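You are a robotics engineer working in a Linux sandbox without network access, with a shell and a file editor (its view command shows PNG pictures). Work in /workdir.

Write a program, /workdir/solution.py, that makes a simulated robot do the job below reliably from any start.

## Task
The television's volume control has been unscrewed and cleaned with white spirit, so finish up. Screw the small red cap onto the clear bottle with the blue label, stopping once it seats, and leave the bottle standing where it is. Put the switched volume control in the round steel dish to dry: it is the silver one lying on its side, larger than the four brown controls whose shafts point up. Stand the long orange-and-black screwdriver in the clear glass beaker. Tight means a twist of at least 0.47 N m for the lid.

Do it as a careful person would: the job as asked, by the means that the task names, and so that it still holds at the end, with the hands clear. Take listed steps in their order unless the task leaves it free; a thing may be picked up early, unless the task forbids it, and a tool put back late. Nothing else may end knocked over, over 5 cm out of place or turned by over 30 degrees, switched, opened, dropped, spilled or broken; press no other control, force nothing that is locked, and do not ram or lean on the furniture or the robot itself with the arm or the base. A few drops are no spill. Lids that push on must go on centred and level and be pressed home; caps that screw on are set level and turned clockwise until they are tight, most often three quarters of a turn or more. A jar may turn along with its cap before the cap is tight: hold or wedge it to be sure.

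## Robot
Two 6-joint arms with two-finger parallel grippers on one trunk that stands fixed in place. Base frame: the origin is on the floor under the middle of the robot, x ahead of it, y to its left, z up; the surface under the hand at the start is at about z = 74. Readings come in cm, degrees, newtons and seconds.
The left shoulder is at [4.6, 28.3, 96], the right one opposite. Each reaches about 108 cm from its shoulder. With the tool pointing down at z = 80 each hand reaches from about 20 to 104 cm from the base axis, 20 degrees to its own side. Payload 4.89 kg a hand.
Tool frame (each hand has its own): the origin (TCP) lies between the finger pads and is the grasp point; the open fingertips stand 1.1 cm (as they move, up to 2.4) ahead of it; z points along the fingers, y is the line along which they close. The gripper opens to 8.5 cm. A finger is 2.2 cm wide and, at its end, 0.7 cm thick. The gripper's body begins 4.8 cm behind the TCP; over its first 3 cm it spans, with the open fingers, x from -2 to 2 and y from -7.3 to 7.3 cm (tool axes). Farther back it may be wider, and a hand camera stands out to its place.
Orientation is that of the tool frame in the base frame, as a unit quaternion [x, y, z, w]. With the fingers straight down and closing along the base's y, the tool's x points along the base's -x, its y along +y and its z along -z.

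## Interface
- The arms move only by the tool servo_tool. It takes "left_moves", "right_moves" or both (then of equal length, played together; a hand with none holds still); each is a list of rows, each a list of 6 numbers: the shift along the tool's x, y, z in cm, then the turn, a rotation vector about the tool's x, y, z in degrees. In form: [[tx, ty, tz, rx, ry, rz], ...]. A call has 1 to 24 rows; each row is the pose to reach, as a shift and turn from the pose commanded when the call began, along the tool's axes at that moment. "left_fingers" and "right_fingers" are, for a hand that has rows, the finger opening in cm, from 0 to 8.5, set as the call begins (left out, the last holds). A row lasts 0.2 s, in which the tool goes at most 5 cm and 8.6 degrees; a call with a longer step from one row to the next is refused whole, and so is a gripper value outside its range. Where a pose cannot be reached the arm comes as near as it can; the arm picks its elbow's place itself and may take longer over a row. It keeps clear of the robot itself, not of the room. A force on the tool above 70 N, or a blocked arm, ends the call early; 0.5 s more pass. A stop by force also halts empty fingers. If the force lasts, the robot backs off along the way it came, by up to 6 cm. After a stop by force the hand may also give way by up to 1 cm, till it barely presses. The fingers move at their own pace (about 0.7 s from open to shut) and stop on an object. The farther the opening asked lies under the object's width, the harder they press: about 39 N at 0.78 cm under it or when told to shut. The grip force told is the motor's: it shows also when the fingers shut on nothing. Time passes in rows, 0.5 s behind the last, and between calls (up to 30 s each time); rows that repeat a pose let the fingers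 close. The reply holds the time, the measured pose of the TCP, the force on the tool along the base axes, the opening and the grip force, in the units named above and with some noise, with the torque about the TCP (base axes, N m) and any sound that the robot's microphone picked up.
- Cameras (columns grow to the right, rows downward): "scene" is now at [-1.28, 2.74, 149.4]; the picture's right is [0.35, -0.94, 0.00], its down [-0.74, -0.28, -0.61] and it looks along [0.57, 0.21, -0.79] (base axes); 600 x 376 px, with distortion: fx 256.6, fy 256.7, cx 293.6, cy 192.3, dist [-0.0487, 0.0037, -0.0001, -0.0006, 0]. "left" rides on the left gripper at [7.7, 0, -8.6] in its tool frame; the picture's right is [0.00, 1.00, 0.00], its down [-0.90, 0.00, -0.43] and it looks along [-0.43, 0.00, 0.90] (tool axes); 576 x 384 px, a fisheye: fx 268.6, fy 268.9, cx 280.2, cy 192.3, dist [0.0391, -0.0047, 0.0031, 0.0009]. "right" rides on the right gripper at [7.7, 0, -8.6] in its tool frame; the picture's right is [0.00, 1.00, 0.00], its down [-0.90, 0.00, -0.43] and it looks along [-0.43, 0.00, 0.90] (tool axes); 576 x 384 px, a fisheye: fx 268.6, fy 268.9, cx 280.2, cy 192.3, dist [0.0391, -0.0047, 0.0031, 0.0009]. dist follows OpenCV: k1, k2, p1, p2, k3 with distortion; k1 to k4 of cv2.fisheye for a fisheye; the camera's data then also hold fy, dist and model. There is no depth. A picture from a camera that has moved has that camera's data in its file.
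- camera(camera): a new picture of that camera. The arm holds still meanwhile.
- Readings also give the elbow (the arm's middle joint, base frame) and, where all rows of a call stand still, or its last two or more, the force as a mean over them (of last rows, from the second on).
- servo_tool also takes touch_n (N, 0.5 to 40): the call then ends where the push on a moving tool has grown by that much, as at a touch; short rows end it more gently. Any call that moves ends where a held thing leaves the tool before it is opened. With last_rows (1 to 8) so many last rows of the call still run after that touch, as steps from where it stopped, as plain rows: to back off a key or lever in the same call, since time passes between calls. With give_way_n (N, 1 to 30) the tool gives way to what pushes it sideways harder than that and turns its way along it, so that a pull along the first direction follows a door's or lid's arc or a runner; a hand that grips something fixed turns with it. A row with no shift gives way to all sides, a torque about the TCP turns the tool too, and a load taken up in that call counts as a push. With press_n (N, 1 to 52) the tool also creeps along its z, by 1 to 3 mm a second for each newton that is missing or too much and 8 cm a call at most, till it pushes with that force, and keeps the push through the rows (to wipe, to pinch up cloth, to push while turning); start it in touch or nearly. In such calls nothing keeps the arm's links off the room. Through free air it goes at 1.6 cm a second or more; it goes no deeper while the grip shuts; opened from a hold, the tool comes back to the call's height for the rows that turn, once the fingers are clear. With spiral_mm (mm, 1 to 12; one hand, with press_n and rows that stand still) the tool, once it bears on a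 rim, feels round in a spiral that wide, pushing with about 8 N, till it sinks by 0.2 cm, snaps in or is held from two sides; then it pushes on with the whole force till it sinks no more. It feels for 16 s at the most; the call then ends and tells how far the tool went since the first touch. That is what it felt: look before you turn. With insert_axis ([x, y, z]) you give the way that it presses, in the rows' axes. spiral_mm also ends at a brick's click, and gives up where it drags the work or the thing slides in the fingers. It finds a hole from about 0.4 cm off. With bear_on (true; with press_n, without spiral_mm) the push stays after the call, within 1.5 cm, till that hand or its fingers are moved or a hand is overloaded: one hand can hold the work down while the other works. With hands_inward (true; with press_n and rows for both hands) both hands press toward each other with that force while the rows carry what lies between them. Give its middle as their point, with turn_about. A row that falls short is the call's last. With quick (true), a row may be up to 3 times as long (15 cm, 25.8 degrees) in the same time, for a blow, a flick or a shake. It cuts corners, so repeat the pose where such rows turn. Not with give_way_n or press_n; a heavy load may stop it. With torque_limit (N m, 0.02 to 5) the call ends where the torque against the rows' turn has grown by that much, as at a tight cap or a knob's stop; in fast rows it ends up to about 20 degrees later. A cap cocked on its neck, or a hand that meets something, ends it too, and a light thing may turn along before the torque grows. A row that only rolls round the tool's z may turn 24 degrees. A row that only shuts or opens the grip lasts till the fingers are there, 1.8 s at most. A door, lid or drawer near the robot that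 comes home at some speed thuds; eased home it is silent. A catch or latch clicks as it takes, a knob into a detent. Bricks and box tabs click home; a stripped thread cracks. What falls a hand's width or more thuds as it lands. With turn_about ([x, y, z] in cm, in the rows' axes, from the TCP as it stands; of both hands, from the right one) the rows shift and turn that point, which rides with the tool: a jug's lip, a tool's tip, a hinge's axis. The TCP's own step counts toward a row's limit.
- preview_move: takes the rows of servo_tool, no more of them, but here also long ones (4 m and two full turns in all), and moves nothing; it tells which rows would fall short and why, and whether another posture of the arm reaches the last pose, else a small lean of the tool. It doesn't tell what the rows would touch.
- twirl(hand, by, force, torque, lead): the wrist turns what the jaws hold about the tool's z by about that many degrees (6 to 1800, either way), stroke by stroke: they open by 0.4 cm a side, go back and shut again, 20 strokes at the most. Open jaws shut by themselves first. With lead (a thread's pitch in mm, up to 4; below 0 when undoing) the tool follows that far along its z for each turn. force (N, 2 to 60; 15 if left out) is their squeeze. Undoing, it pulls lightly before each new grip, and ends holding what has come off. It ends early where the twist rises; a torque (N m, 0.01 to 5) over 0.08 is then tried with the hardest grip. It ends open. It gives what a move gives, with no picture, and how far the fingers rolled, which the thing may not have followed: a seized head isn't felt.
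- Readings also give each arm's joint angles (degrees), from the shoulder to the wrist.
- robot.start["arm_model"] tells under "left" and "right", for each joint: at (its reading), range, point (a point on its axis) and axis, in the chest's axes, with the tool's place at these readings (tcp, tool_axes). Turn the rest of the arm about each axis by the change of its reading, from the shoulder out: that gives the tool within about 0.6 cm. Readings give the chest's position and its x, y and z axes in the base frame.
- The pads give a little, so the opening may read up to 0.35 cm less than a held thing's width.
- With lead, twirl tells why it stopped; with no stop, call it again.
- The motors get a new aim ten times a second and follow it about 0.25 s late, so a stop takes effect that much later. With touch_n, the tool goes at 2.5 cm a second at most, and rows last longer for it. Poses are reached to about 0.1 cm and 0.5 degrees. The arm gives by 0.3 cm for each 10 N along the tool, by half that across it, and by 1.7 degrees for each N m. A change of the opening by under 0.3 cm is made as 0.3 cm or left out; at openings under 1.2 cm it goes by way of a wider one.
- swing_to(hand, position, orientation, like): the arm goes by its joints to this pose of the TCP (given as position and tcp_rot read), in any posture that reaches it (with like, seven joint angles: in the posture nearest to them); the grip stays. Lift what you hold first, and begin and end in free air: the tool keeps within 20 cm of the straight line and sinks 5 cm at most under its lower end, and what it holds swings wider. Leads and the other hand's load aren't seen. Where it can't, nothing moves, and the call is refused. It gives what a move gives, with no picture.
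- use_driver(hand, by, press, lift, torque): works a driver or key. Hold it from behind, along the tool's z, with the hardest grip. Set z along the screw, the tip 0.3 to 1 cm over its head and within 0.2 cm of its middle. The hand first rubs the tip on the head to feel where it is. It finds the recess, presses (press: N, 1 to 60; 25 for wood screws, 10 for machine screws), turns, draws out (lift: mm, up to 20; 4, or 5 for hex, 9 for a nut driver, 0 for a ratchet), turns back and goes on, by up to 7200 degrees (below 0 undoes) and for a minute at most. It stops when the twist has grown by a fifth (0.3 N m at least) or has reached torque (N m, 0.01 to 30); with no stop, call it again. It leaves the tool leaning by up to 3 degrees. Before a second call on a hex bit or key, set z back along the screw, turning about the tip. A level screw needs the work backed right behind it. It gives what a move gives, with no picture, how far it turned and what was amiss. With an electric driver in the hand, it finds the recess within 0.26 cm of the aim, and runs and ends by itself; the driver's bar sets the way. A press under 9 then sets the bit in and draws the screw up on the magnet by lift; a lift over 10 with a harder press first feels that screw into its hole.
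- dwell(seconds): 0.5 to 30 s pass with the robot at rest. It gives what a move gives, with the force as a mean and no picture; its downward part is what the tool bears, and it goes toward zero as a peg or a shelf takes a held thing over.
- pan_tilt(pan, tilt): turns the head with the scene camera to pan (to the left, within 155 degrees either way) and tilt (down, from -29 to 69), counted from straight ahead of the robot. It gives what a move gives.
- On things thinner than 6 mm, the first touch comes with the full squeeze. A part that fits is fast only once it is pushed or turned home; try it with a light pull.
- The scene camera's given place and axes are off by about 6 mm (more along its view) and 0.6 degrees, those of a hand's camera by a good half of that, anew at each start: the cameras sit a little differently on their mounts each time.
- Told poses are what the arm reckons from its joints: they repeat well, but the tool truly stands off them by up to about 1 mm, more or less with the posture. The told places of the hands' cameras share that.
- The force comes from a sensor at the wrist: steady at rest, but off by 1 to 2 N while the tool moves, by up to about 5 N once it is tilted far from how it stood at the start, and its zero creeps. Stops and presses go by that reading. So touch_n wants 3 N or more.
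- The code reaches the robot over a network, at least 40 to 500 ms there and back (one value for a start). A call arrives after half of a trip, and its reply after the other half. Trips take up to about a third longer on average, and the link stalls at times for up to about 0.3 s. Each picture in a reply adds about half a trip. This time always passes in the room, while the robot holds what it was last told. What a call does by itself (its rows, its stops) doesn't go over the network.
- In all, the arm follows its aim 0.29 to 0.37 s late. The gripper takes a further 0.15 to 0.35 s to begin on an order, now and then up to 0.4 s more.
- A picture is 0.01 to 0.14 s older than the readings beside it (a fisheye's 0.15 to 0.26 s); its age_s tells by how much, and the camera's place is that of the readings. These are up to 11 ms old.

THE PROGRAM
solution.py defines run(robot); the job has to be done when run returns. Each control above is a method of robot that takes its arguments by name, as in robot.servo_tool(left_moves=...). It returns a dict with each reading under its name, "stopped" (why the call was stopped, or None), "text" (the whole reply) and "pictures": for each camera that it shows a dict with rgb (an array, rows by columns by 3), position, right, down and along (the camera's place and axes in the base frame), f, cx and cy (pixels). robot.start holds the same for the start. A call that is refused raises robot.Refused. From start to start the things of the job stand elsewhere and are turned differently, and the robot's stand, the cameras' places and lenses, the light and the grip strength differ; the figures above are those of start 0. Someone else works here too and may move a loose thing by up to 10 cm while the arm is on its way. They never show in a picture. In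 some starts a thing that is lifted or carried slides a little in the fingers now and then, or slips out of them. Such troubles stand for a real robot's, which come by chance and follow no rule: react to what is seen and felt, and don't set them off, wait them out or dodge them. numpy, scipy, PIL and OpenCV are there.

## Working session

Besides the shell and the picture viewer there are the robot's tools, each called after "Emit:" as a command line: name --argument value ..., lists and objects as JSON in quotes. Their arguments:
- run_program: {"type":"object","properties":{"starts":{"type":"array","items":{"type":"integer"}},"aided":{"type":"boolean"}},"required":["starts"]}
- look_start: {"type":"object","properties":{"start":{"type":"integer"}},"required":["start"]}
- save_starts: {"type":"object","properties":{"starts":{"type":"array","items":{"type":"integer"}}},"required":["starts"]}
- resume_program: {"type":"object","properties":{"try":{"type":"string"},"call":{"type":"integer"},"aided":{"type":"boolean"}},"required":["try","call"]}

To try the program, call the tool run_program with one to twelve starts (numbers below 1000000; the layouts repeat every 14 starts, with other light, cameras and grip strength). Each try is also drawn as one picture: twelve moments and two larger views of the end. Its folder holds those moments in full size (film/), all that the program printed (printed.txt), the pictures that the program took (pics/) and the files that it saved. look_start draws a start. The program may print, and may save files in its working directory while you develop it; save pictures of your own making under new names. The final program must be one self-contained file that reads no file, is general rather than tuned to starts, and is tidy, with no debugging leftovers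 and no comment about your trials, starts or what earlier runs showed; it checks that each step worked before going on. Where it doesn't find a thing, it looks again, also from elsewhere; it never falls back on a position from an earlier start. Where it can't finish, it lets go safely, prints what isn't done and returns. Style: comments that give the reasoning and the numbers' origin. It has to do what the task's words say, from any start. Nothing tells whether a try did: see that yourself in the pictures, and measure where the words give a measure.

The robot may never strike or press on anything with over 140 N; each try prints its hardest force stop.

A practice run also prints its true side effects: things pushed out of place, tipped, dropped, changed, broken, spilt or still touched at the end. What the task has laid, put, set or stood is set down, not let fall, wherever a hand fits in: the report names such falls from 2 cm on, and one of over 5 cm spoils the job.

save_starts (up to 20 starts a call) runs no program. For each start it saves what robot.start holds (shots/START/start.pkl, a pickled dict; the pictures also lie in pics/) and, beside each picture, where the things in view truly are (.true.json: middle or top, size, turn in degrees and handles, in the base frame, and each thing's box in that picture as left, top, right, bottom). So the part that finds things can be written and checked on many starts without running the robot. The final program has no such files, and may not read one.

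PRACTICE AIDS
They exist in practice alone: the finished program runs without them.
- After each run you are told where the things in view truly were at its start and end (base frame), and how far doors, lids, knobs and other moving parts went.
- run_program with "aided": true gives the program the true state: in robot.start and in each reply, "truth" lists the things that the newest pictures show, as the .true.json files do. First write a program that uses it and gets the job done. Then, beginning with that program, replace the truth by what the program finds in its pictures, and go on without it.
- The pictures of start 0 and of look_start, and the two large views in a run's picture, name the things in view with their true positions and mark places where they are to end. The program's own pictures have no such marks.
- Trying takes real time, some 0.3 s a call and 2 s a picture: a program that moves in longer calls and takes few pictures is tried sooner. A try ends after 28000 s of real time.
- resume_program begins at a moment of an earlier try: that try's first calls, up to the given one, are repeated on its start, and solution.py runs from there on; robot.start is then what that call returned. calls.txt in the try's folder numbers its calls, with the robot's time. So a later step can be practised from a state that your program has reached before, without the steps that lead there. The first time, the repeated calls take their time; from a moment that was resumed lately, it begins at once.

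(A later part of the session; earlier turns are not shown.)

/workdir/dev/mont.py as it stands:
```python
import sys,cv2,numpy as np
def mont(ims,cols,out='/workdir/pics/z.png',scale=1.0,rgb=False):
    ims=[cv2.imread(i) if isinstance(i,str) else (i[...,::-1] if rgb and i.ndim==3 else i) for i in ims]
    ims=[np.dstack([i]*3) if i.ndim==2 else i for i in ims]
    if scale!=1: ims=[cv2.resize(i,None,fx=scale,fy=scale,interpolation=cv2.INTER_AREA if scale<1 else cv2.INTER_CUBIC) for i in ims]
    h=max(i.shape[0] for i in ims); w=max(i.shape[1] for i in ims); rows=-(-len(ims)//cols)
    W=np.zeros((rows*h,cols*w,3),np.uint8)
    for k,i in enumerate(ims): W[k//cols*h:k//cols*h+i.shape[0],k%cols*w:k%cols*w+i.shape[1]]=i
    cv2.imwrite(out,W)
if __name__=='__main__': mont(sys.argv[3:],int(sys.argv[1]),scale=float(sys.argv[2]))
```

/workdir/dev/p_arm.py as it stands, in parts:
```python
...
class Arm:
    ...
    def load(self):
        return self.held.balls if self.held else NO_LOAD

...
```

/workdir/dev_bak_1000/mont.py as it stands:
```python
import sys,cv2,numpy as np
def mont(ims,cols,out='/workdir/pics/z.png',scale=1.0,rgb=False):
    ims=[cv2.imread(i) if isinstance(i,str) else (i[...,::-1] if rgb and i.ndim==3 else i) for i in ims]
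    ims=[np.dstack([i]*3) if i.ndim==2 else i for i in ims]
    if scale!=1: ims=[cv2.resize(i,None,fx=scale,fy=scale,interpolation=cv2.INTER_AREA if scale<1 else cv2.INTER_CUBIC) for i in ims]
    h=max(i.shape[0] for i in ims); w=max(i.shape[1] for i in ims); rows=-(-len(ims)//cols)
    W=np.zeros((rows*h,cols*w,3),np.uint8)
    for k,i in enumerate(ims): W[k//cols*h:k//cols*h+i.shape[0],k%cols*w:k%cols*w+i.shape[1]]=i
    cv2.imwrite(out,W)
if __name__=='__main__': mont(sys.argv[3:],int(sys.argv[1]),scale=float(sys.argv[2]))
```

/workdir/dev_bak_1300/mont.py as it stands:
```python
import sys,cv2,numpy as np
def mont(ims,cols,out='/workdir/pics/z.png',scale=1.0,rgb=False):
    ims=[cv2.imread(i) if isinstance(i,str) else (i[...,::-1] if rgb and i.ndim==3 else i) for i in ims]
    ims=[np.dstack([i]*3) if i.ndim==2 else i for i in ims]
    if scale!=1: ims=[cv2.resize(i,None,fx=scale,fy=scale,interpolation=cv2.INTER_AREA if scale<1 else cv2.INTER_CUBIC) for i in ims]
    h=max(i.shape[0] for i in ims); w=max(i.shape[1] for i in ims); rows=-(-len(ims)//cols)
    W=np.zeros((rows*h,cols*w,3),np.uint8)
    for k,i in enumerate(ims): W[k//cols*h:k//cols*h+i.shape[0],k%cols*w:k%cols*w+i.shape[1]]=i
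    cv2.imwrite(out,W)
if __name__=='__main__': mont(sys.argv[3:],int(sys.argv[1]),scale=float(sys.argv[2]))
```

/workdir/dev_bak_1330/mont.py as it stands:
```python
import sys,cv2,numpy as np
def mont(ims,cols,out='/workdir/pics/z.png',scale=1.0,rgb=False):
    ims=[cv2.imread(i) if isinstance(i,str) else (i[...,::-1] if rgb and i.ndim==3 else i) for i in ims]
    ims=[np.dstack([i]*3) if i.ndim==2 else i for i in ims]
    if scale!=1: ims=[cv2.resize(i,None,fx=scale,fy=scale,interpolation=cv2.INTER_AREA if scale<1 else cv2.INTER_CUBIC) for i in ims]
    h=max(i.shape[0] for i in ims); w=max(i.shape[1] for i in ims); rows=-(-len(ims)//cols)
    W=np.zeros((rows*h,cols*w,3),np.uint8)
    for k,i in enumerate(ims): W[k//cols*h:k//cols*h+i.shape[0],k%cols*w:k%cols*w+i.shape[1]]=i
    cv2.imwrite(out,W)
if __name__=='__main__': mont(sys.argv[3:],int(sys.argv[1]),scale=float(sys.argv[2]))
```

Emit:
run_program --starts '[121,122,123,124,125,126,127,128,129,130,131,132]' --aided false

```text
start 121: the program ran to its end; ended at 981 s after 494 calls; force stops 0; side effects: none; picture: runs/038_start121/film.png
truly, at the start (base frame, cm): white spirit bottle middle [91.9, -1.7, 86.1], turned 126.0 degrees; switched volume control middle [80.4, 17.9, 75.2], turned -2.0 degrees; steel parts dish middle [55.8, 27.5, 76.1], turned -4.0 degrees; cross screwdriver middle [53.8, -2.3, 75.5], turned 121.0 degrees; lab beaker middle [58.4, -21.8, 78.7], turned -127.0 degrees; turret board middle [83.0, -22.5, 74.9], turned -96.0 degrees; circuit board middle [82.5, -33.5, 74.8], turned -86.0 degrees
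truly, at the end (base frame, cm): white spirit bottle middle [91.9, -1.7, 86.1], turned 126.0 degrees; switched volume control middle [55.9, 27.7, 76.6], turned 73.0 degrees; steel parts dish middle [55.8, 27.5, 76.1], turned -4.0 degrees; cross screwdriver middle [60.3, -21.9, 83.9], turned -173.0 degrees; lab beaker middle [58.4, -21.8, 78.7], turned -127.0 degrees
truly, parts that move: soldering station switch turns from 0 (shut) to 24 (open) degrees: -0 at the start, -0 to -0 on the way, -0 at the end; meter range dial turns from 0 (shut) to 180 (open) degrees: 0 at the start, 0 to 0 on the way, 0 at the end; temperature dial turns from 0 (shut) to 270 (open) degrees: 0 at the start, 0 to 0 on the way, 0 at the end; volume shaft turns from 0 (shut) to 300 (open) degrees: 0 at the start, 0 to 0 on the way, 0 at the end; black tuning shaft turns from 0 (shut) to 270 (open) degrees: -0 at the start, -0 to -0 on the way, -0 at the end; nylon tuning sleeve turns from 0 (shut) to 300 (open) degrees: -0 at the start, -0 to -0 on the way, -0 at the end; 50K control shaft turns from 0 (shut) to 280 (open) degrees: 0 at the start, 0 to 0 on the way, 0 at the end; channel shaft turns from 0 (shut) to 330 (open) degrees: 0 at the start, 0 to 0 on the way, 0 at the end
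Trouble: the cap slipped out of the fingers.
Trouble: the cap has not been seen.
Trouble: the cap has not been seen.
Trouble: the cap has not been seen.
Trouble: the cap has not been seen.
Trouble: the cap has not been seen.
Trouble: the cap has not been seen.
Trouble: the cap has not been seen.
Trouble: the cap has not been seen.
Trouble: the cap has not been seen.
Trouble: the cap has not been seen.
Trouble: the cap has not been seen.
Not done: screw the cap on, since the cap has not been seen.
Trouble: the control slipped out of the fingers.
Trouble: the control slipped out of the fingers.

start 122: the program ran to its end; ended at 1992 s after 765 calls; force stops 0; side effects: switch pot tipped; switch pot was dropped, not set down; switched volume control was let fall 8 cm into its place; picture: runs/038_start122/film.png
truly, at the start (base frame, cm): white spirit bottle middle [79.8, -2.7, 86.1], turned 171.0 degrees; switched volume control middle [94.9, 3.7, 75.2], turned 78.0 degrees; steel parts dish middle [70.2, 33.6, 76.1], turned 179.0 degrees; cross screwdriver middle [61.1, -11.6, 75.5], turned 100.0 degrees; lab beaker middle [70.8, -44.0, 78.7], turned 37.0 degrees
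truly, at the end (base frame, cm): white spirit bottle middle [79.8, -2.7, 86.1], turned 171.0 degrees; switched volume control middle [105.8, 19.3, 75.5], turned 167.0 degrees; steel parts dish middle [70.2, 33.6, 76.1], turned 179.0 degrees; cross screwdriver middle [72.5, -44.3, 83.8], turned 163.0 degrees; lab beaker middle [70.8, -44.0, 78.7], turned 37.0 degrees
truly, parts that move: meter range dial turns from 0 (shut) to 180 (open) degrees: 0 at the start, 0 to 0 on the way, 0 at the end; temperature dial turns from 0 (shut) to 270 (open) degrees: 0 at the start, 0 to 0 on the way, 0 at the end; black tuning shaft turns from 0 (shut) to 270 (open) degrees: -0 at the start, -0 to -0 on the way, -0 at the end; nylon tuning sleeve turns from 0 (shut) to 300 (open) degrees: -0 at the start, -0 to -0 on the way, -0 at the end; 50K control shaft turns from 0 (shut) to 280 (open) degrees: 0 at the start, 0 to 0 on the way, -0 at the end; 250K control shaft turns from 0 (shut) to 280 (open) degrees: 0 at the start, 0 to 0 on the way, 0 at the end; volume shaft turns from 0 (shut) to 300 (open) degrees: 0 at the start, 0 to 0 on the way, -0 at the end; 1M control shaft turns from 0 (shut) to 280 (open) degrees: 0 at the start, 0 to 0 on the way, 0 at the end
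Trouble: the control slipped out of the fingers.
Trouble: the dish's floor was not met.
Trouble: the control slipped out of the fingers.
Trouble: the control has not been seen.
Trouble: the control has not been seen.
Trouble: the control has not been seen.
Trouble: the control has not been seen.
Trouble: the control has not been seen.
Trouble: the control has not been seen.
Trouble: the control has not been seen.
Trouble: the control has not been seen.
Trouble: the control has not been seen.
Not done: put the volume control in the dish, since the control has not been seen.

start 123: the program ran to its end; ended at 452 s after 226 calls; force stops 0; side effects: none; picture: runs/038_start123/film.png
truly, at the start (base frame, cm): white spirit bottle middle [89.4, -9.1, 86.1], turned 90.0 degrees; switched volume control middle [86.3, 5.1, 75.2], turned -16.0 degrees; steel parts dish middle [70.3, 20.1, 76.1], turned 17.0 degrees; cross screwdriver middle [68.4, -34.1, 75.5], turned -177.0 degrees; lab beaker middle [66.4, -7.5, 78.7], turned -144.0 degrees
truly, at the end (base frame, cm): white spirit bottle middle [89.5, -9.2, 86.1], turned 90.0 degrees; switched volume control middle [70.5, 20.0, 76.6], turned -16.0 degrees; steel parts dish middle [70.3, 20.1, 76.1], turned 17.0 degrees; cross screwdriver middle [67.7, -6.7, 83.6], turned -162.0 degrees; lab beaker middle [66.4, -7.5, 78.7], turned -144.0 degrees
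truly, parts that move: volume shaft turns from 0 (shut) to 300 (open) degrees: 0 at the start, 0 to 0 on the way, 0 at the end; meter range dial turns from 0 (shut) to 180 (open) degrees: 0 at the start, 0 to 0 on the way, 0 at the end; temperature dial turns from 0 (shut) to 270 (open) degrees: 0 at the start, 0 to 0 on the way, 0 at the end; black tuning shaft turns from 0 (shut) to 270 (open) degrees: -0 at the start, -0 to -0 on the way, -0 at the end; nylon tuning sleeve turns from 0 (shut) to 300 (open) degrees: -0 at the start, -0 to -0 on the way, -0 at the end; 50K control shaft turns from 0 (shut) to 280 (open) degrees: 0 at the start, 0 to 0 on the way, 0 at the end; 250K control shaft turns from 0 (shut) to 280 (open) degrees: 0 at the start, 0 to 0 on the way, 0 at the end

start 124: the program ran to its end; ended at 359 s after 183 calls; force stops 0; side effects: none; picture: runs/038_start124/film.png
truly, at the start (base frame, cm): white spirit bottle middle [91.4, -8.4, 86.1], turned -58.0 degrees; switched volume control middle [84.7, 4.5, 75.2], turned -27.0 degrees; steel parts dish middle [59.1, 37.2, 76.1], turned -90.0 degrees; cross screwdriver middle [72.8, -3.4, 75.5], turned 0.0 degrees; lab beaker middle [56.9, -20.0, 78.7], turned -141.0 degrees
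truly, at the end (base frame, cm): white spirit bottle middle [91.4, -8.5, 86.1], turned -60.0 degrees; switched volume control middle [59.2, 37.2, 76.6], turned -26.0 degrees; steel parts dish middle [59.1, 37.2, 76.1], turned -90.0 degrees; cross screwdriver middle [58.9, -20.2, 83.9], turned -170.0 degrees; lab beaker middle [56.9, -20.0, 78.7], turned -141.0 degrees; volume shaft middle [62.1, 36.4, 76.6], turned to 0.0 degrees (shut 0.0, open 300.0)
truly, parts that move: soldering station switch turns from 0 (shut) to 24 (open) degrees: -0 at the start, -0 to -0 on the way, -0 at the end; volume shaft turns from 0 (shut) to 300 (open) degrees: 0 at the start, 0 to 0 on the way, 0 at the end; meter range dial turns from 0 (shut) to 180 (open) degrees: 0 at the start, 0 to 0 on the way, 0 at the end; temperature dial turns from 0 (shut) to 270 (open) degrees: 0 at the start, 0 to 0 on the way, 0 at the end; black tuning shaft turns from 0 (shut) to 270 (open) degrees: -0 at the start, -0 to -0 on the way, -0 at the end; nylon tuning sleeve turns from 0 (shut) to 300 (open) degrees: -0 at the start, -0 to -0 on the way, -0 at the end; 1M control shaft turns from 0 (shut) to 280 (open) degrees: 0 at the start, 0 to 0 on the way, 0 at the end; 50K control shaft turns from 0 (shut) to 280 (open) degrees: 0 at the start, 0 to 0 on the way, 0 at the end

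start 125: the program ran to its end; ended at 348 s after 180 calls; force stops 0; side effects: none; picture: runs/038_start125/film.png
truly, at the start (base frame, cm): white spirit bottle middle [88.5, -5.3, 86.1], turned -49.0 degrees; switched volume control middle [85.6, 8.1, 75.2], turned -126.0 degrees; steel parts dish middle [64.5, 20.4, 76.1], turned -31.0 degrees; cross screwdriver middle [60.4, -12.2, 75.5], turned 38.0 degrees; lab beaker middle [76.0, -4.0, 78.7], turned -8.0 degrees
truly, at the end (base frame, cm): white spirit bottle middle [88.5, -5.4, 86.1], turned -50.0 degrees; switched volume control middle [64.5, 20.1, 76.6], turned -126.0 degrees; steel parts dish middle [64.5, 20.4, 76.1], turned -31.0 degrees; cross screwdriver middle [77.7, -4.3, 83.7], turned 178.0 degrees; lab beaker middle [76.0, -4.0, 78.7], turned -8.0 degrees; volume shaft middle [63.3, 17.4, 76.6], turned to 0.0 degrees (shut 0.0, open 300.0)
truly, parts that move: meter range dial turns from 0 (shut) to 180 (open) degrees: 0 at the start, 0 to 0 on the way, 0 at the end; temperature dial turns from 0 (shut) to 270 (open) degrees: 0 at the start, 0 to 0 on the way, 0 at the end; volume shaft turns from 0 (shut) to 300 (open) degrees: 0 at the start, 0 to 0 on the way, 0 at the end; black tuning shaft turns from 0 (shut) to 270 (open) degrees: -0 at the start, -0 to -0 on the way, -0 at the end; nylon tuning sleeve turns from 0 (shut) to 300 (open) degrees: -0 at the start, -0 to -0 on the way, -0 at the end; 1M control shaft turns from 0 (shut) to 280 (open) degrees: 0 at the start, 0 to 0 on the way, 0 at the end; 50K control shaft turns from 0 (shut) to 280 (open) degrees: 0 at the start, 0 to 0 on the way, 0 at the end; 250K control shaft turns from 0 (shut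) to 280 (open) degrees: 0 at the start, 0 to 0 on the way, 0 at the end

start 126: the program ran to its end; ended at 409 s after 187 calls; force stops 0; side effects: none; picture: runs/038_start126/film.png
truly, at the start (base frame, cm): white spirit bottle middle [87.2, -12.2, 86.1], turned 24.0 degrees; switched volume control middle [79.4, 8.9, 75.2], turned -129.0 degrees; steel parts dish middle [62.7, 25.1, 76.1], turned -175.0 degrees; cross screwdriver middle [57.9, -10.6, 75.5], turned 96.0 degrees; lab beaker middle [73.8, -13.6, 78.7], turned 88.0 degrees
truly, at the end (base frame, cm): white spirit bottle middle [87.3, -12.2, 86.1], turned 25.0 degrees; switched volume control middle [62.8, 25.1, 76.6], turned -129.0 degrees; steel parts dish middle [62.7, 25.1, 76.1], turned -175.0 degrees; cross screwdriver middle [75.2, -12.8, 83.7], turned -170.0 degrees; lab beaker middle [73.8, -13.6, 78.7], turned 88.0 degrees
truly, parts that move: soldering station switch turns from 0 (shut) to 24 (open) degrees: -0 at the start, -0 to -0 on the way, -0 at the end; volume shaft turns from 0 (shut) to 300 (open) degrees: 0 at the start, 0 to 0 on the way, -0 at the end; meter range dial turns from 0 (shut) to 180 (open) degrees: 0 at the start, 0 to 0 on the way, 0 at the end; temperature dial turns from 0 (shut) to 270 (open) degrees: 0 at the start, 0 to 0 on the way, 0 at the end; black tuning shaft turns from 0 (shut) to 270 (open) degrees: -0 at the start, -0 to -0 on the way, -0 at the end; nylon tuning sleeve turns from 0 (shut) to 300 (open) degrees: -0 at the start, -0 to -0 on the way, -0 at the end; 1M control shaft turns from 0 (shut) to 280 (open) degrees: 0 at the start, 0 to 0 on the way, 0 at the end; 50K control shaft turns from 0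 (shut) to 280 (open) degrees: 0 at the start, 0 to 0 on the way, 0 at the end

start 127: the program ran to its end; ended at 354 s after 185 calls; force stops 0; side effects: none; picture: runs/038_start127/film.png
truly, at the start (base frame, cm): white spirit bottle middle [87.5, -5.9, 86.1], turned -145.0 degrees; switched volume control middle [97.3, 4.5, 75.2], turned -58.0 degrees; steel parts dish middle [55.8, 28.7, 76.1], turned -167.0 degrees; cross screwdriver middle [62.4, -7.6, 75.5], turned -72.0 degrees; lab beaker middle [69.0, -36.8, 78.7], turned 94.0 degrees
truly, at the end (base frame, cm): white spirit bottle middle [87.6, -6.0, 86.1], turned -147.0 degrees; switched volume control middle [56.0, 28.9, 76.6], turned -14.0 degrees; steel parts dish middle [55.8, 28.7, 76.1], turned -167.0 degrees; cross screwdriver middle [70.4, -36.8, 83.7], turned -179.0 degrees; lab beaker middle [69.0, -36.8, 78.7], turned 94.0 degrees; volume shaft middle [59.0, 28.8, 76.6], turned to 0.7 degrees (shut 0.0, open 300.0)
truly, parts that move: soldering station switch turns from 0 (shut) to 24 (open) degrees: -0 at the start, -0 to -0 on the way, -0 at the end; meter range dial turns from 0 (shut) to 180 (open) degrees: 0 at the start, 0 to 0 on the way, 0 at the end; temperature dial turns from 0 (shut) to 270 (open) degrees: 0 at the start, 0 to 0 on the way, 0 at the end; nylon tuning sleeve turns from 0 (shut) to 300 (open) degrees: -0 at the start, -0 to -0 on the way, -0 at the end; volume shaft turns from 0 (shut) to 300 (open) degrees: 0 at the start, 0 to 0.9 on the way, 0.7 at the end; 1M control shaft turns from 0 (shut) to 280 (open) degrees: 0 at the start, 0 to 0 on the way, 0 at the end; 50K control shaft turns from 0 (shut) to 280 (open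) degrees: 0 at the start, 0 to 0 on the way, 0 at the end; 250K control shaft turns from 0 (shut) to 280 (open) degrees: 0 at the start, 0 to 0 on the way, 0 at the end

start 128: the program ran to its end; ended at 345 s after 185 calls; force stops 0; side effects: none; picture: runs/038_start128/film.png
truly, at the start (base frame, cm): white spirit bottle middle [88.9, -3.3, 86.1], turned -51.0 degrees; switched volume control middle [103.2, 8.8, 75.2], turned 82.0 degrees; steel parts dish middle [56.1, 38.5, 76.1], turned -86.0 degrees; cross screwdriver middle [57.0, 7.2, 75.5], turned 152.0 degrees; lab beaker middle [73.1, 1.6, 78.7], turned -163.0 degrees
truly, at the end (base frame, cm): white spirit bottle middle [88.9, -3.5, 86.1], turned -52.0 degrees; switched volume control middle [56.3, 39.4, 76.6], turned 89.0 degrees; steel parts dish middle [56.1, 38.5, 76.1], turned -86.0 degrees; cross screwdriver middle [72.8, -2.9, 83.6], turned -160.0 degrees; lab beaker middle [71.5, -3.5, 78.7], turned -161.0 degrees
truly, parts that move: soldering station switch turns from 0 (shut) to 24 (open) degrees: -0 at the start, -0 to -0 on the way, -0 at the end; meter range dial turns from 0 (shut) to 180 (open) degrees: 0 at the start, 0 to 0 on the way, 0 at the end; temperature dial turns from 0 (shut) to 270 (open) degrees: 0 at the start, 0 to 0 on the way, 0 at the end; nylon tuning sleeve turns from 0 (shut) to 300 (open) degrees: -0 at the start, -0 to -0 on the way, -0 at the end; 50K control shaft turns from 0 (shut) to 280 (open) degrees: 0 at the start, 0 to 0 on the way, 0 at the end; channel shaft turns from 0 (shut) to 330 (open) degrees: 0 at the start, 0 to 0 on the way, 0 at the end; 500R control shaft turns from 0 (shut) to 280 (open)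 degrees: 0 at the start, 0 to 0 on the way, 0 at the end; 1M control shaft turns from 0 (shut) to 280 (open) degrees: 0 at the start, 0 to 0 on the way, 0 at the end

start 129: the program ran to its end; ended at 350 s after 186 calls; force stops 0; side effects: none; picture: runs/038_start129/film.png
truly, at the start (base frame, cm): white spirit bottle middle [80.7, -6.5, 86.1], turned 136.0 degrees; switched volume control middle [95.4, -5.0, 75.2], turned 0.0 degrees; steel parts dish middle [59.5, 16.6, 76.1], turned -127.0 degrees; cross screwdriver middle [53.9, -15.7, 75.5], turned 42.0 degrees; lab beaker middle [66.2, -38.8, 78.7], turned 158.0 degrees
truly, at the end (base frame, cm): white spirit bottle middle [80.6, -6.7, 86.1], turned 135.0 degrees; switched volume control middle [60.7, 17.2, 76.6], turned -13.0 degrees; steel parts dish middle [59.5, 16.6, 76.1], turned -127.0 degrees; cross screwdriver middle [67.7, -39.6, 83.8], turned -173.0 degrees; lab beaker middle [66.2, -38.8, 78.7], turned 158.0 degrees; volume shaft middle [63.7, 17.1, 76.6], turned to 0.0 degrees (shut 0.0, open 300.0)
truly, parts that move: soldering station switch turns from 0 (shut) to 24 (open) degrees: -0 at the start, -0 to -0 on the way, -0 at the end; meter range dial turns from 0 (shut) to 180 (open) degrees: 0 at the start, 0 to 0 on the way, 0 at the end; temperature dial turns from 0 (shut) to 270 (open) degrees: 0 at the start, 0 to 0 on the way, 0 at the end; nylon tuning sleeve turns from 0 (shut) to 300 (open) degrees: -0 at the start, -0 to -0 on the way, -0 at the end; black tuning shaft turns from 0 (shut) to 270 (open) degrees: -0 at the start, -0 to -0 on the way, -0 at the end; 1M control shaft turns from 0 (shut) to 280 (open) degrees: 0 at the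 start, 0 to 0 on the way, 0 at the end; 50K control shaft turns from 0 (shut) to 280 (open) degrees: 0 at the start, 0 to 0 on the way, 0 at the end; 500R control shaft turns from 0 (shut) to 280 (open) degrees: 0 at the start, 0 to 0 on the way, 0 at the end

start 130: the program ran to its end; ended at 353 s after 181 calls; force stops 0; side effects: none; picture: runs/038_start130/film.png
truly, at the start (base frame, cm): white spirit bottle middle [88.5, -15.8, 86.1], turned 179.0 degrees; switched volume control middle [98.4, 0.5, 75.2], turned -108.0 degrees; steel parts dish middle [59.6, 27.1, 76.1], turned 91.0 degrees; cross screwdriver middle [68.3, -18.2, 75.5], turned 177.0 degrees; lab beaker middle [63.9, -32.1, 78.7], turned -127.0 degrees
truly, at the end (base frame, cm): white spirit bottle middle [88.5, -15.9, 86.1], turned 179.0 degrees; switched volume control middle [59.9, 27.0, 76.6], turned -107.0 degrees; steel parts dish middle [59.6, 27.1, 76.1], turned 91.0 degrees; cross screwdriver middle [65.3, -32.2, 83.7], turned 175.0 degrees; lab beaker middle [63.9, -32.1, 78.7], turned -127.0 degrees
truly, parts that move: soldering station switch turns from 0 (shut) to 24 (open) degrees: -0 at the start, -0 to -0 on the way, -0 at the end; meter range dial turns from 0 (shut) to 180 (open) degrees: 0 at the start, 0 to 0 on the way, 0 at the end; temperature dial turns from 0 (shut) to 270 (open) degrees: 0 at the start, 0 to 0 on the way, 0 at the end; black tuning shaft turns from 0 (shut) to 270 (open) degrees: -0 at the start, -0 to -0 on the way, -0 at the end; nylon tuning sleeve turns from 0 (shut) to 300 (open) degrees: -0 at the start, -0 to -0 on the way, -0 at the end; 50K control shaft turns from 0 (shut) to 280 (open) degrees: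 0 at the start, 0 to 0 on the way, 0 at the end; channel shaft turns from 0 (shut) to 330 (open) degrees: 0 at the start, 0 to 0 on the way, 0 at the end; 250K control shaft turns from 0 (shut) to 280 (open) degrees: 0 at the start, 0 to 0 on the way, 0 at the end

start 131: the program ran to its end; ended at 428 s after 225 calls; force stops 0; side effects: none; picture: runs/038_start131/film.png
truly, at the start (base frame, cm): white spirit bottle middle [95.2, -1.9, 86.1], turned 151.0 degrees; switched volume control middle [84.8, -0.8, 75.2], turned 95.0 degrees; steel parts dish middle [58.6, 28.0, 76.1], turned -179.0 degrees; cross screwdriver middle [57.0, -14.8, 75.5], turned 47.0 degrees; lab beaker middle [72.0, -34.4, 78.7], turned 26.0 degrees
truly, at the end (base frame, cm): white spirit bottle middle [95.2, -2.0, 86.1], turned 150.0 degrees; switched volume control middle [58.7, 27.9, 76.6], turned 95.0 degrees; steel parts dish middle [58.6, 28.0, 76.1], turned -179.0 degrees; cross screwdriver middle [74.0, -35.1, 83.9], turned 174.0 degrees; lab beaker middle [72.0, -34.4, 78.7], turned 26.0 degrees
truly, parts that move: meter range dial turns from 0 (shut) to 180 (open) degrees: 0 at the start, 0 to 0 on the way, 0 at the end; temperature dial turns from 0 (shut) to 270 (open) degrees: 0 at the start, 0 to 0 on the way, 0 at the end; soldering station switch turns from 0 (shut) to 24 (open) degrees: -0 at the start, -0 to -0 on the way, -0 at the end; volume shaft turns from 0 (shut) to 300 (open) degrees: 0 at the start, 0 to 0 on the way, 0 at the end; black tuning shaft turns from 0 (shut) to 270 (open) degrees: -0 at the start, -0 to -0 on the way, -0 at the end; nylon tuning sleeve turns from 0 (shut) to 300 (open) degrees: -0 at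 the start, -0 to -0 on the way, -0 at the end; 50K control shaft turns from 0 (shut) to 280 (open) degrees: 0 at the start, 0 to 0 on the way, 0 at the end; channel shaft turns from 0 (shut) to 330 (open) degrees: 0 at the start, 0 to 0 on the way, 0 at the end
Trouble: the screwdriver slipped out of the fingers.

start 132: the program ran to its end; ended at 386 s after 196 calls; force stops 0; side effects: none; picture: runs/038_start132/film.png
truly, at the start (base frame, cm): white spirit bottle middle [80.7, -7.1, 86.1], turned -72.0 degrees; switched volume control middle [92.2, 1.1, 75.2], turned 3.0 degrees; steel parts dish middle [57.4, 30.4, 76.1], turned 74.0 degrees; cross screwdriver middle [57.8, -29.4, 75.5], turned 120.0 degrees; lab beaker middle [53.6, -5.6, 78.7], turned 129.0 degrees; circuit board middle [82.5, -33.5, 74.8], turned -86.0 degrees
truly, at the end (base frame, cm): white spirit bottle middle [80.8, -7.1, 86.1], turned -70.0 degrees; switched volume control middle [57.4, 30.5, 76.6], turned 3.0 degrees; steel parts dish middle [57.4, 30.4, 76.1], turned 74.0 degrees; cross screwdriver middle [54.9, -5.1, 83.7], turned -154.0 degrees; lab beaker middle [53.6, -5.7, 78.7], turned 129.0 degrees; volume shaft middle [60.3, 31.2, 76.6], turned to 0.0 degrees (shut 0.0, open 300.0)
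truly, parts that move: soldering station switch turns from 0 (shut) to 24 (open) degrees: -0 at the start, -0 to -0 on the way, -0 at the end; meter range dial turns from 0 (shut) to 180 (open) degrees: 0 at the start, 0 to 0 on the way, 0 at the end; temperature dial turns from 0 (shut) to 270 (open) degrees: 0 at the start, 0 to 0 on the way, 0 at the end; black tuning shaft turns from 0 (shut) to 270 (open) degrees: -0 at the start, -0 to -0 on the way, -0 at the end; nylon tuning sleeve turns from 0 (shut) to 300 (open) degrees: -0 at the start, -0 to -0 on the way, -0 at the end; volume shaft turns from 0 (shut) to 300 (open) degrees: 0 at the start, 0 to 0 on the way, 0 at the end; 1M control shaft turns from 0 (shut) to 280 (open) degrees: 0 at the start, 0 to 0 on the way, 0 at the end; 50K control shaft turns from 0 (shut) to 280 (open) degrees: 0 at the start, 0 to 0 on the way, 0 at the end
```

```bash
cd /workdir; sed -n 28,62p runs/038_start121/calls.txt | tr '\n' ';'; echo; ls runs/038_start121/pics/*.png | head -32 | xargs -n1 basename | tr '\n' ' '
```

```text
28 55.0 s servo_tool;29 56.2 s dwell;30 56.2 s camera;31 62.6 s servo_tool;32 66.5 s servo_tool;33 67.6 s dwell;34 67.7 s camera;35 68.7 s servo_tool;36 73.5 s servo_tool;37 75.6 s servo_tool;38 77.9 s servo_tool;39 80.1 s servo_tool;40 81.7 s dwell;41 83.8 s servo_tool;42 87.1 s servo_tool;43 89.2 s servo_tool;44 90.3 s dwell;45 90.4 s camera;46 92.8 s servo_tool;47 93.8 s dwell;48 93.9 s camera;49 96.7 s servo_tool;50 97.8 s dwell;51 97.9 s camera;52 100.4 s servo_tool;53 101.5 s dwell;54 101.6 s camera;55 104.7 s servo_tool;56 107.1 s servo_tool;57 108.2 s dwell;58 108.2 s camera;59 110.2 s servo_tool;60 111.3 s dwell;61 111.4 s camera;62 114.2 s servo_tool;
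000_left.png 000_right.png 000_scene.png 006_right.png 009_right.png 013_right.png 017_right.png 022_left.png 025_left.png 029_left.png 032_left.png 036_left.png 041_right.png 056_right.png 060_right.png 064_right.png 067_right.png 072_left.png 076_left.png 079_left.png 083_left.png 088_right.png 091_right.png 095_right.png 098_right.png 103_left.png 106_left.png 110_left.png 113_left.png 118_right.png 121_right.png 125_right.png 
```

View /workdir/runs/038_start121/film.png

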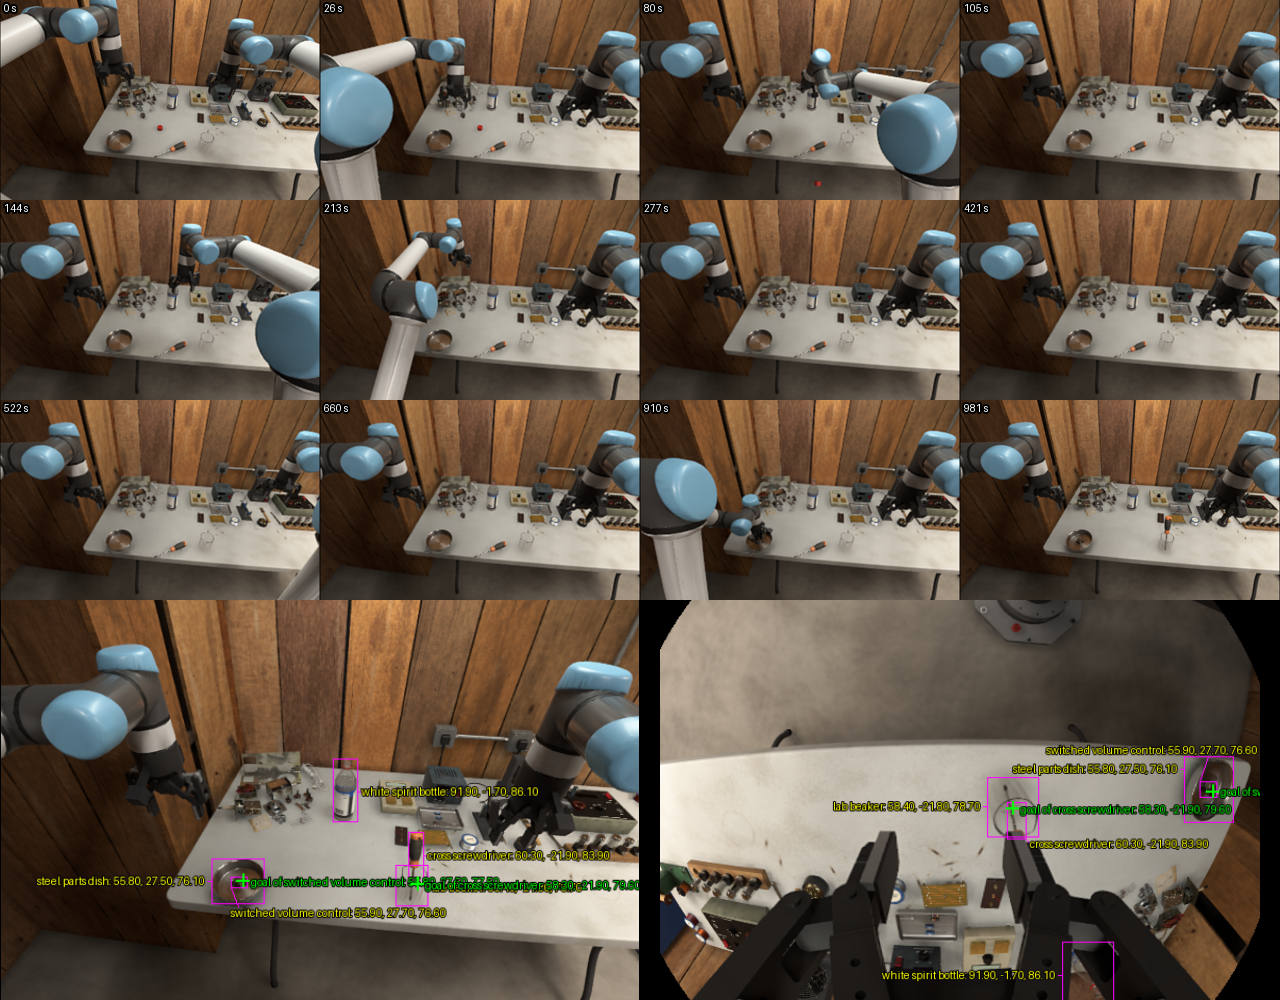

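View /workdir/runs/038_start122/film.png

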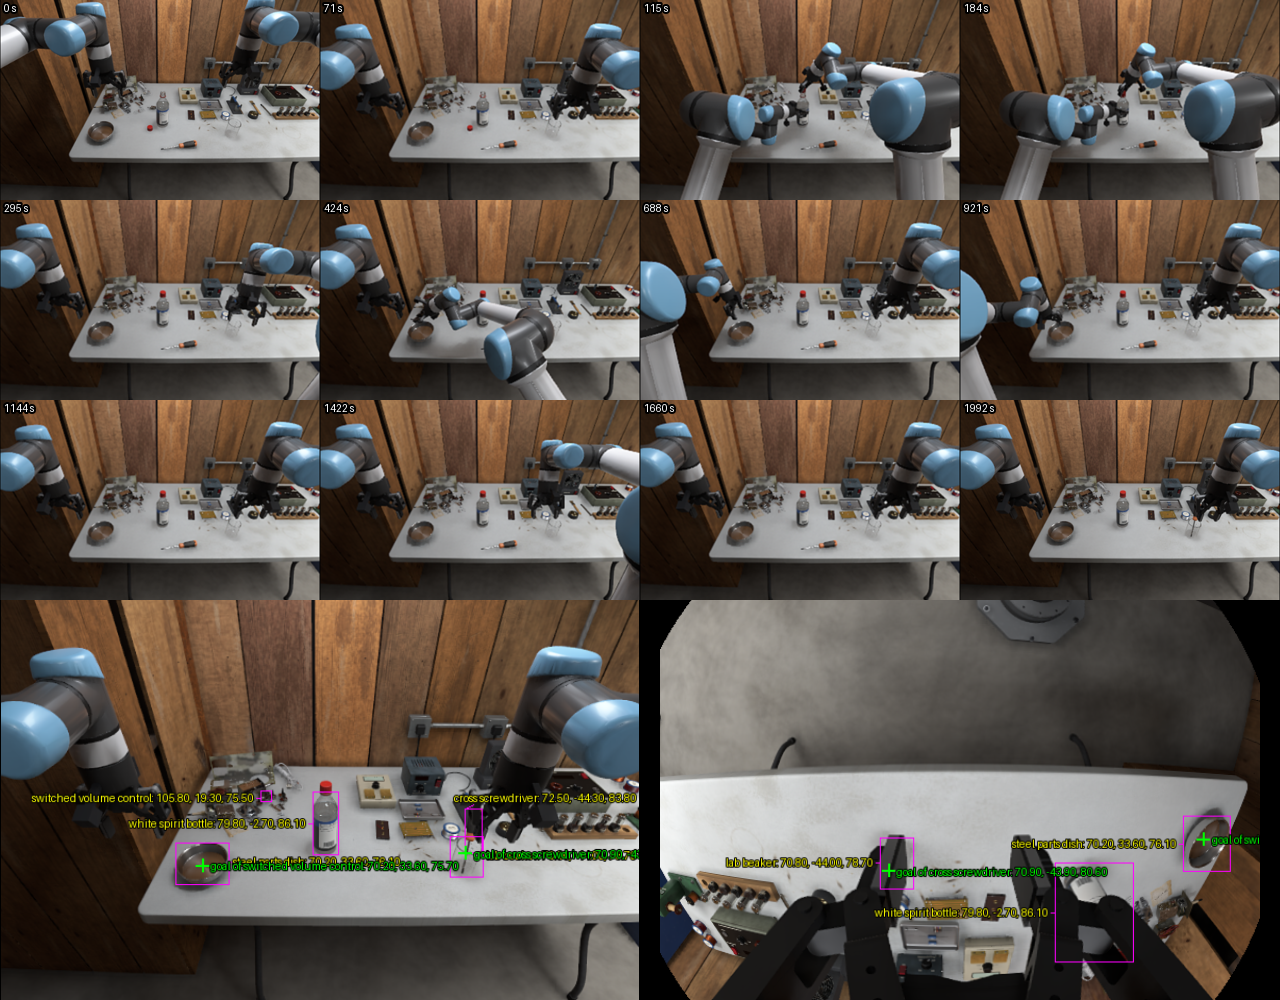

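```bash
cd /workdir; sed -n 125,300p runs/038_start122/calls.txt | awk '{printf "%s:%s%s ", $1,int($2),substr($4,1,1)}'; echo; python - <<'E'
import json,glob,os
for f in sorted(glob.glob('/workdir/runs/038_start122/pics/*.json'))[15:62]:
    d=json.load(open(f)); print(os.path.basename(f)[:-5],[round(x) for x in d['position']],end='; ')
E
```

```text
125:246s 126:248s 127:250s 128:252s 129:256s 130:260s 131:266s 132:268d 133:268c 134:271s 135:276s 136:279s 137:281s 138:283d 139:285s 140:291s 141:294s 142:296d 143:296c 144:299s 145:300d 146:301c 147:304s 148:305d 149:305c 150:308s 151:310d 152:310c 153:314s 154:316s 155:318d 156:318c 157:320s 158:322d 159:322c 160:326s 161:327d 162:328c 163:331s 164:333d 165:333c 166:357s 167:361s 168:362d 169:363c 170:372s 171:377s 172:379d 173:379c 174:382s 175:387s 176:390s 177:392s 178:398s 179:401s 180:402d 181:403c 182:406s 183:407d 184:408c 185:411s 186:413s 187:414d 188:414c 189:417s 190:419d 191:419c 192:423s 193:425s 194:426d 195:427c 196:430s 197:431d 198:431c 199:435s 200:436s 201:438d 202:438c 203:441s 204:442d 205:443c 206:446s 207:452s 208:454s 209:459s 210:461s 211:463s 212:465s 213:471s 214:473s 215:475d 216:475c 217:478s 218:479d 219:479c 220:482s 221:484d 222:484c 223:487s 224:488d 225:489c 226:492s 227:495s 228:496d 229:496c 230:499s 231:500d 232:501c 233:504s 234:505d 235:505c 236:508s 237:509d 238:510c 239:533s 240:537s 241:538d 242:538c 243:548s 244:554s 245:556d 246:556c 247:559s 248:564s 249:566s 250:569s 251:571d 252:573s 253:579s 254:581s 255:582d 256:582c 257:585s 258:586d 259:586c 260:590s 261:591d 262:591c 263:594s 264:595d 265:596c 266:600s 267:602s 268:603d 269:604c 270:606s 271:607d 272:608c 273:611s 274:612d 275:613c 276:616s 277:617d 278:618c 279:653s 280:657s 281:659d 282:659c 283:662s 284:663d 285:664c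 286:668s 287:670d 288:670c 289:677s 290:680s 291:681d 292:682c 293:686s 294:688d 295:688c 296:694s 297:696s 298:697d 299:698c 300:715s 
062_right [73, -12, 109]; 066_right [73, -12, 105]; 161_right [95, 1, 98]; 173_right [47, -33, 115]; 176_right [58, -47, 117]; 179_right [58, -15, 117]; 182_right [78, -26, 115]; 187_left [49, 11, 115]; 190_left [53, 26, 116]; 194_left [70, 2, 116]; 197_left [83, 19, 112]; 202_left [89, 15, 93]; 207_right [94, 1, 99]; 216_right [70, 31, 100]; 219_left [47, 42, 95]; 223_right [70, 31, 100]; 226_left [47, 42, 95]; 231_right [69, 31, 100]; 234_left [47, 42, 95]; 238_right [69, 31, 100]; 241_left [47, 42, 95]; 254_right [47, -23, 115]; 257_right [58, -41, 117]; 260_right [58, -9, 117]; 263_right [79, -20, 115]; 268_left [49, 21, 115]; 271_left [53, 32, 117]; 274_left [69, 9, 116]; 277_left [82, 24, 112]; 282_left [89, 15, 93]; 286_right [94, 1, 99]; 297_right [50, -28, 115]; 300_right [60, -44, 117]; 303_right [60, -12, 116]; 307_right [81, -23, 115]; 311_left [52, 16, 115]; 314_left [55, 29, 116]; 317_left [72, 5, 117]; 320_left [85, 22, 112]; 325_right [88, -64, 94]; 328_right [84, -76, 90]; 331_right [95, -52, 90]; 335_left [62, 33, 98]; 339_left [71, 42, 98]; 343_left [72, 26, 98]; 347_right [47, -33, 115]; 350_right [58, -47, 117]; 
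```

```bash
cd /workdir/dev; cat > t73.py <<'E'
import sys,cv2
from mont import mont
r=sys.argv[1]; ims=[]
for n in sys.argv[2:]:
    im=cv2.imread(f'/workdir/runs/{r}/pics/{n}.png'); cv2.putText(im,n,(4,16),0,0.6,(0,255,255),2); ims.append(im)
mont(ims,3)
E
python t73.py 038_start122 161_right 207_right 216_right 219_left 286_right 303_right
```

```text
(no output)
```

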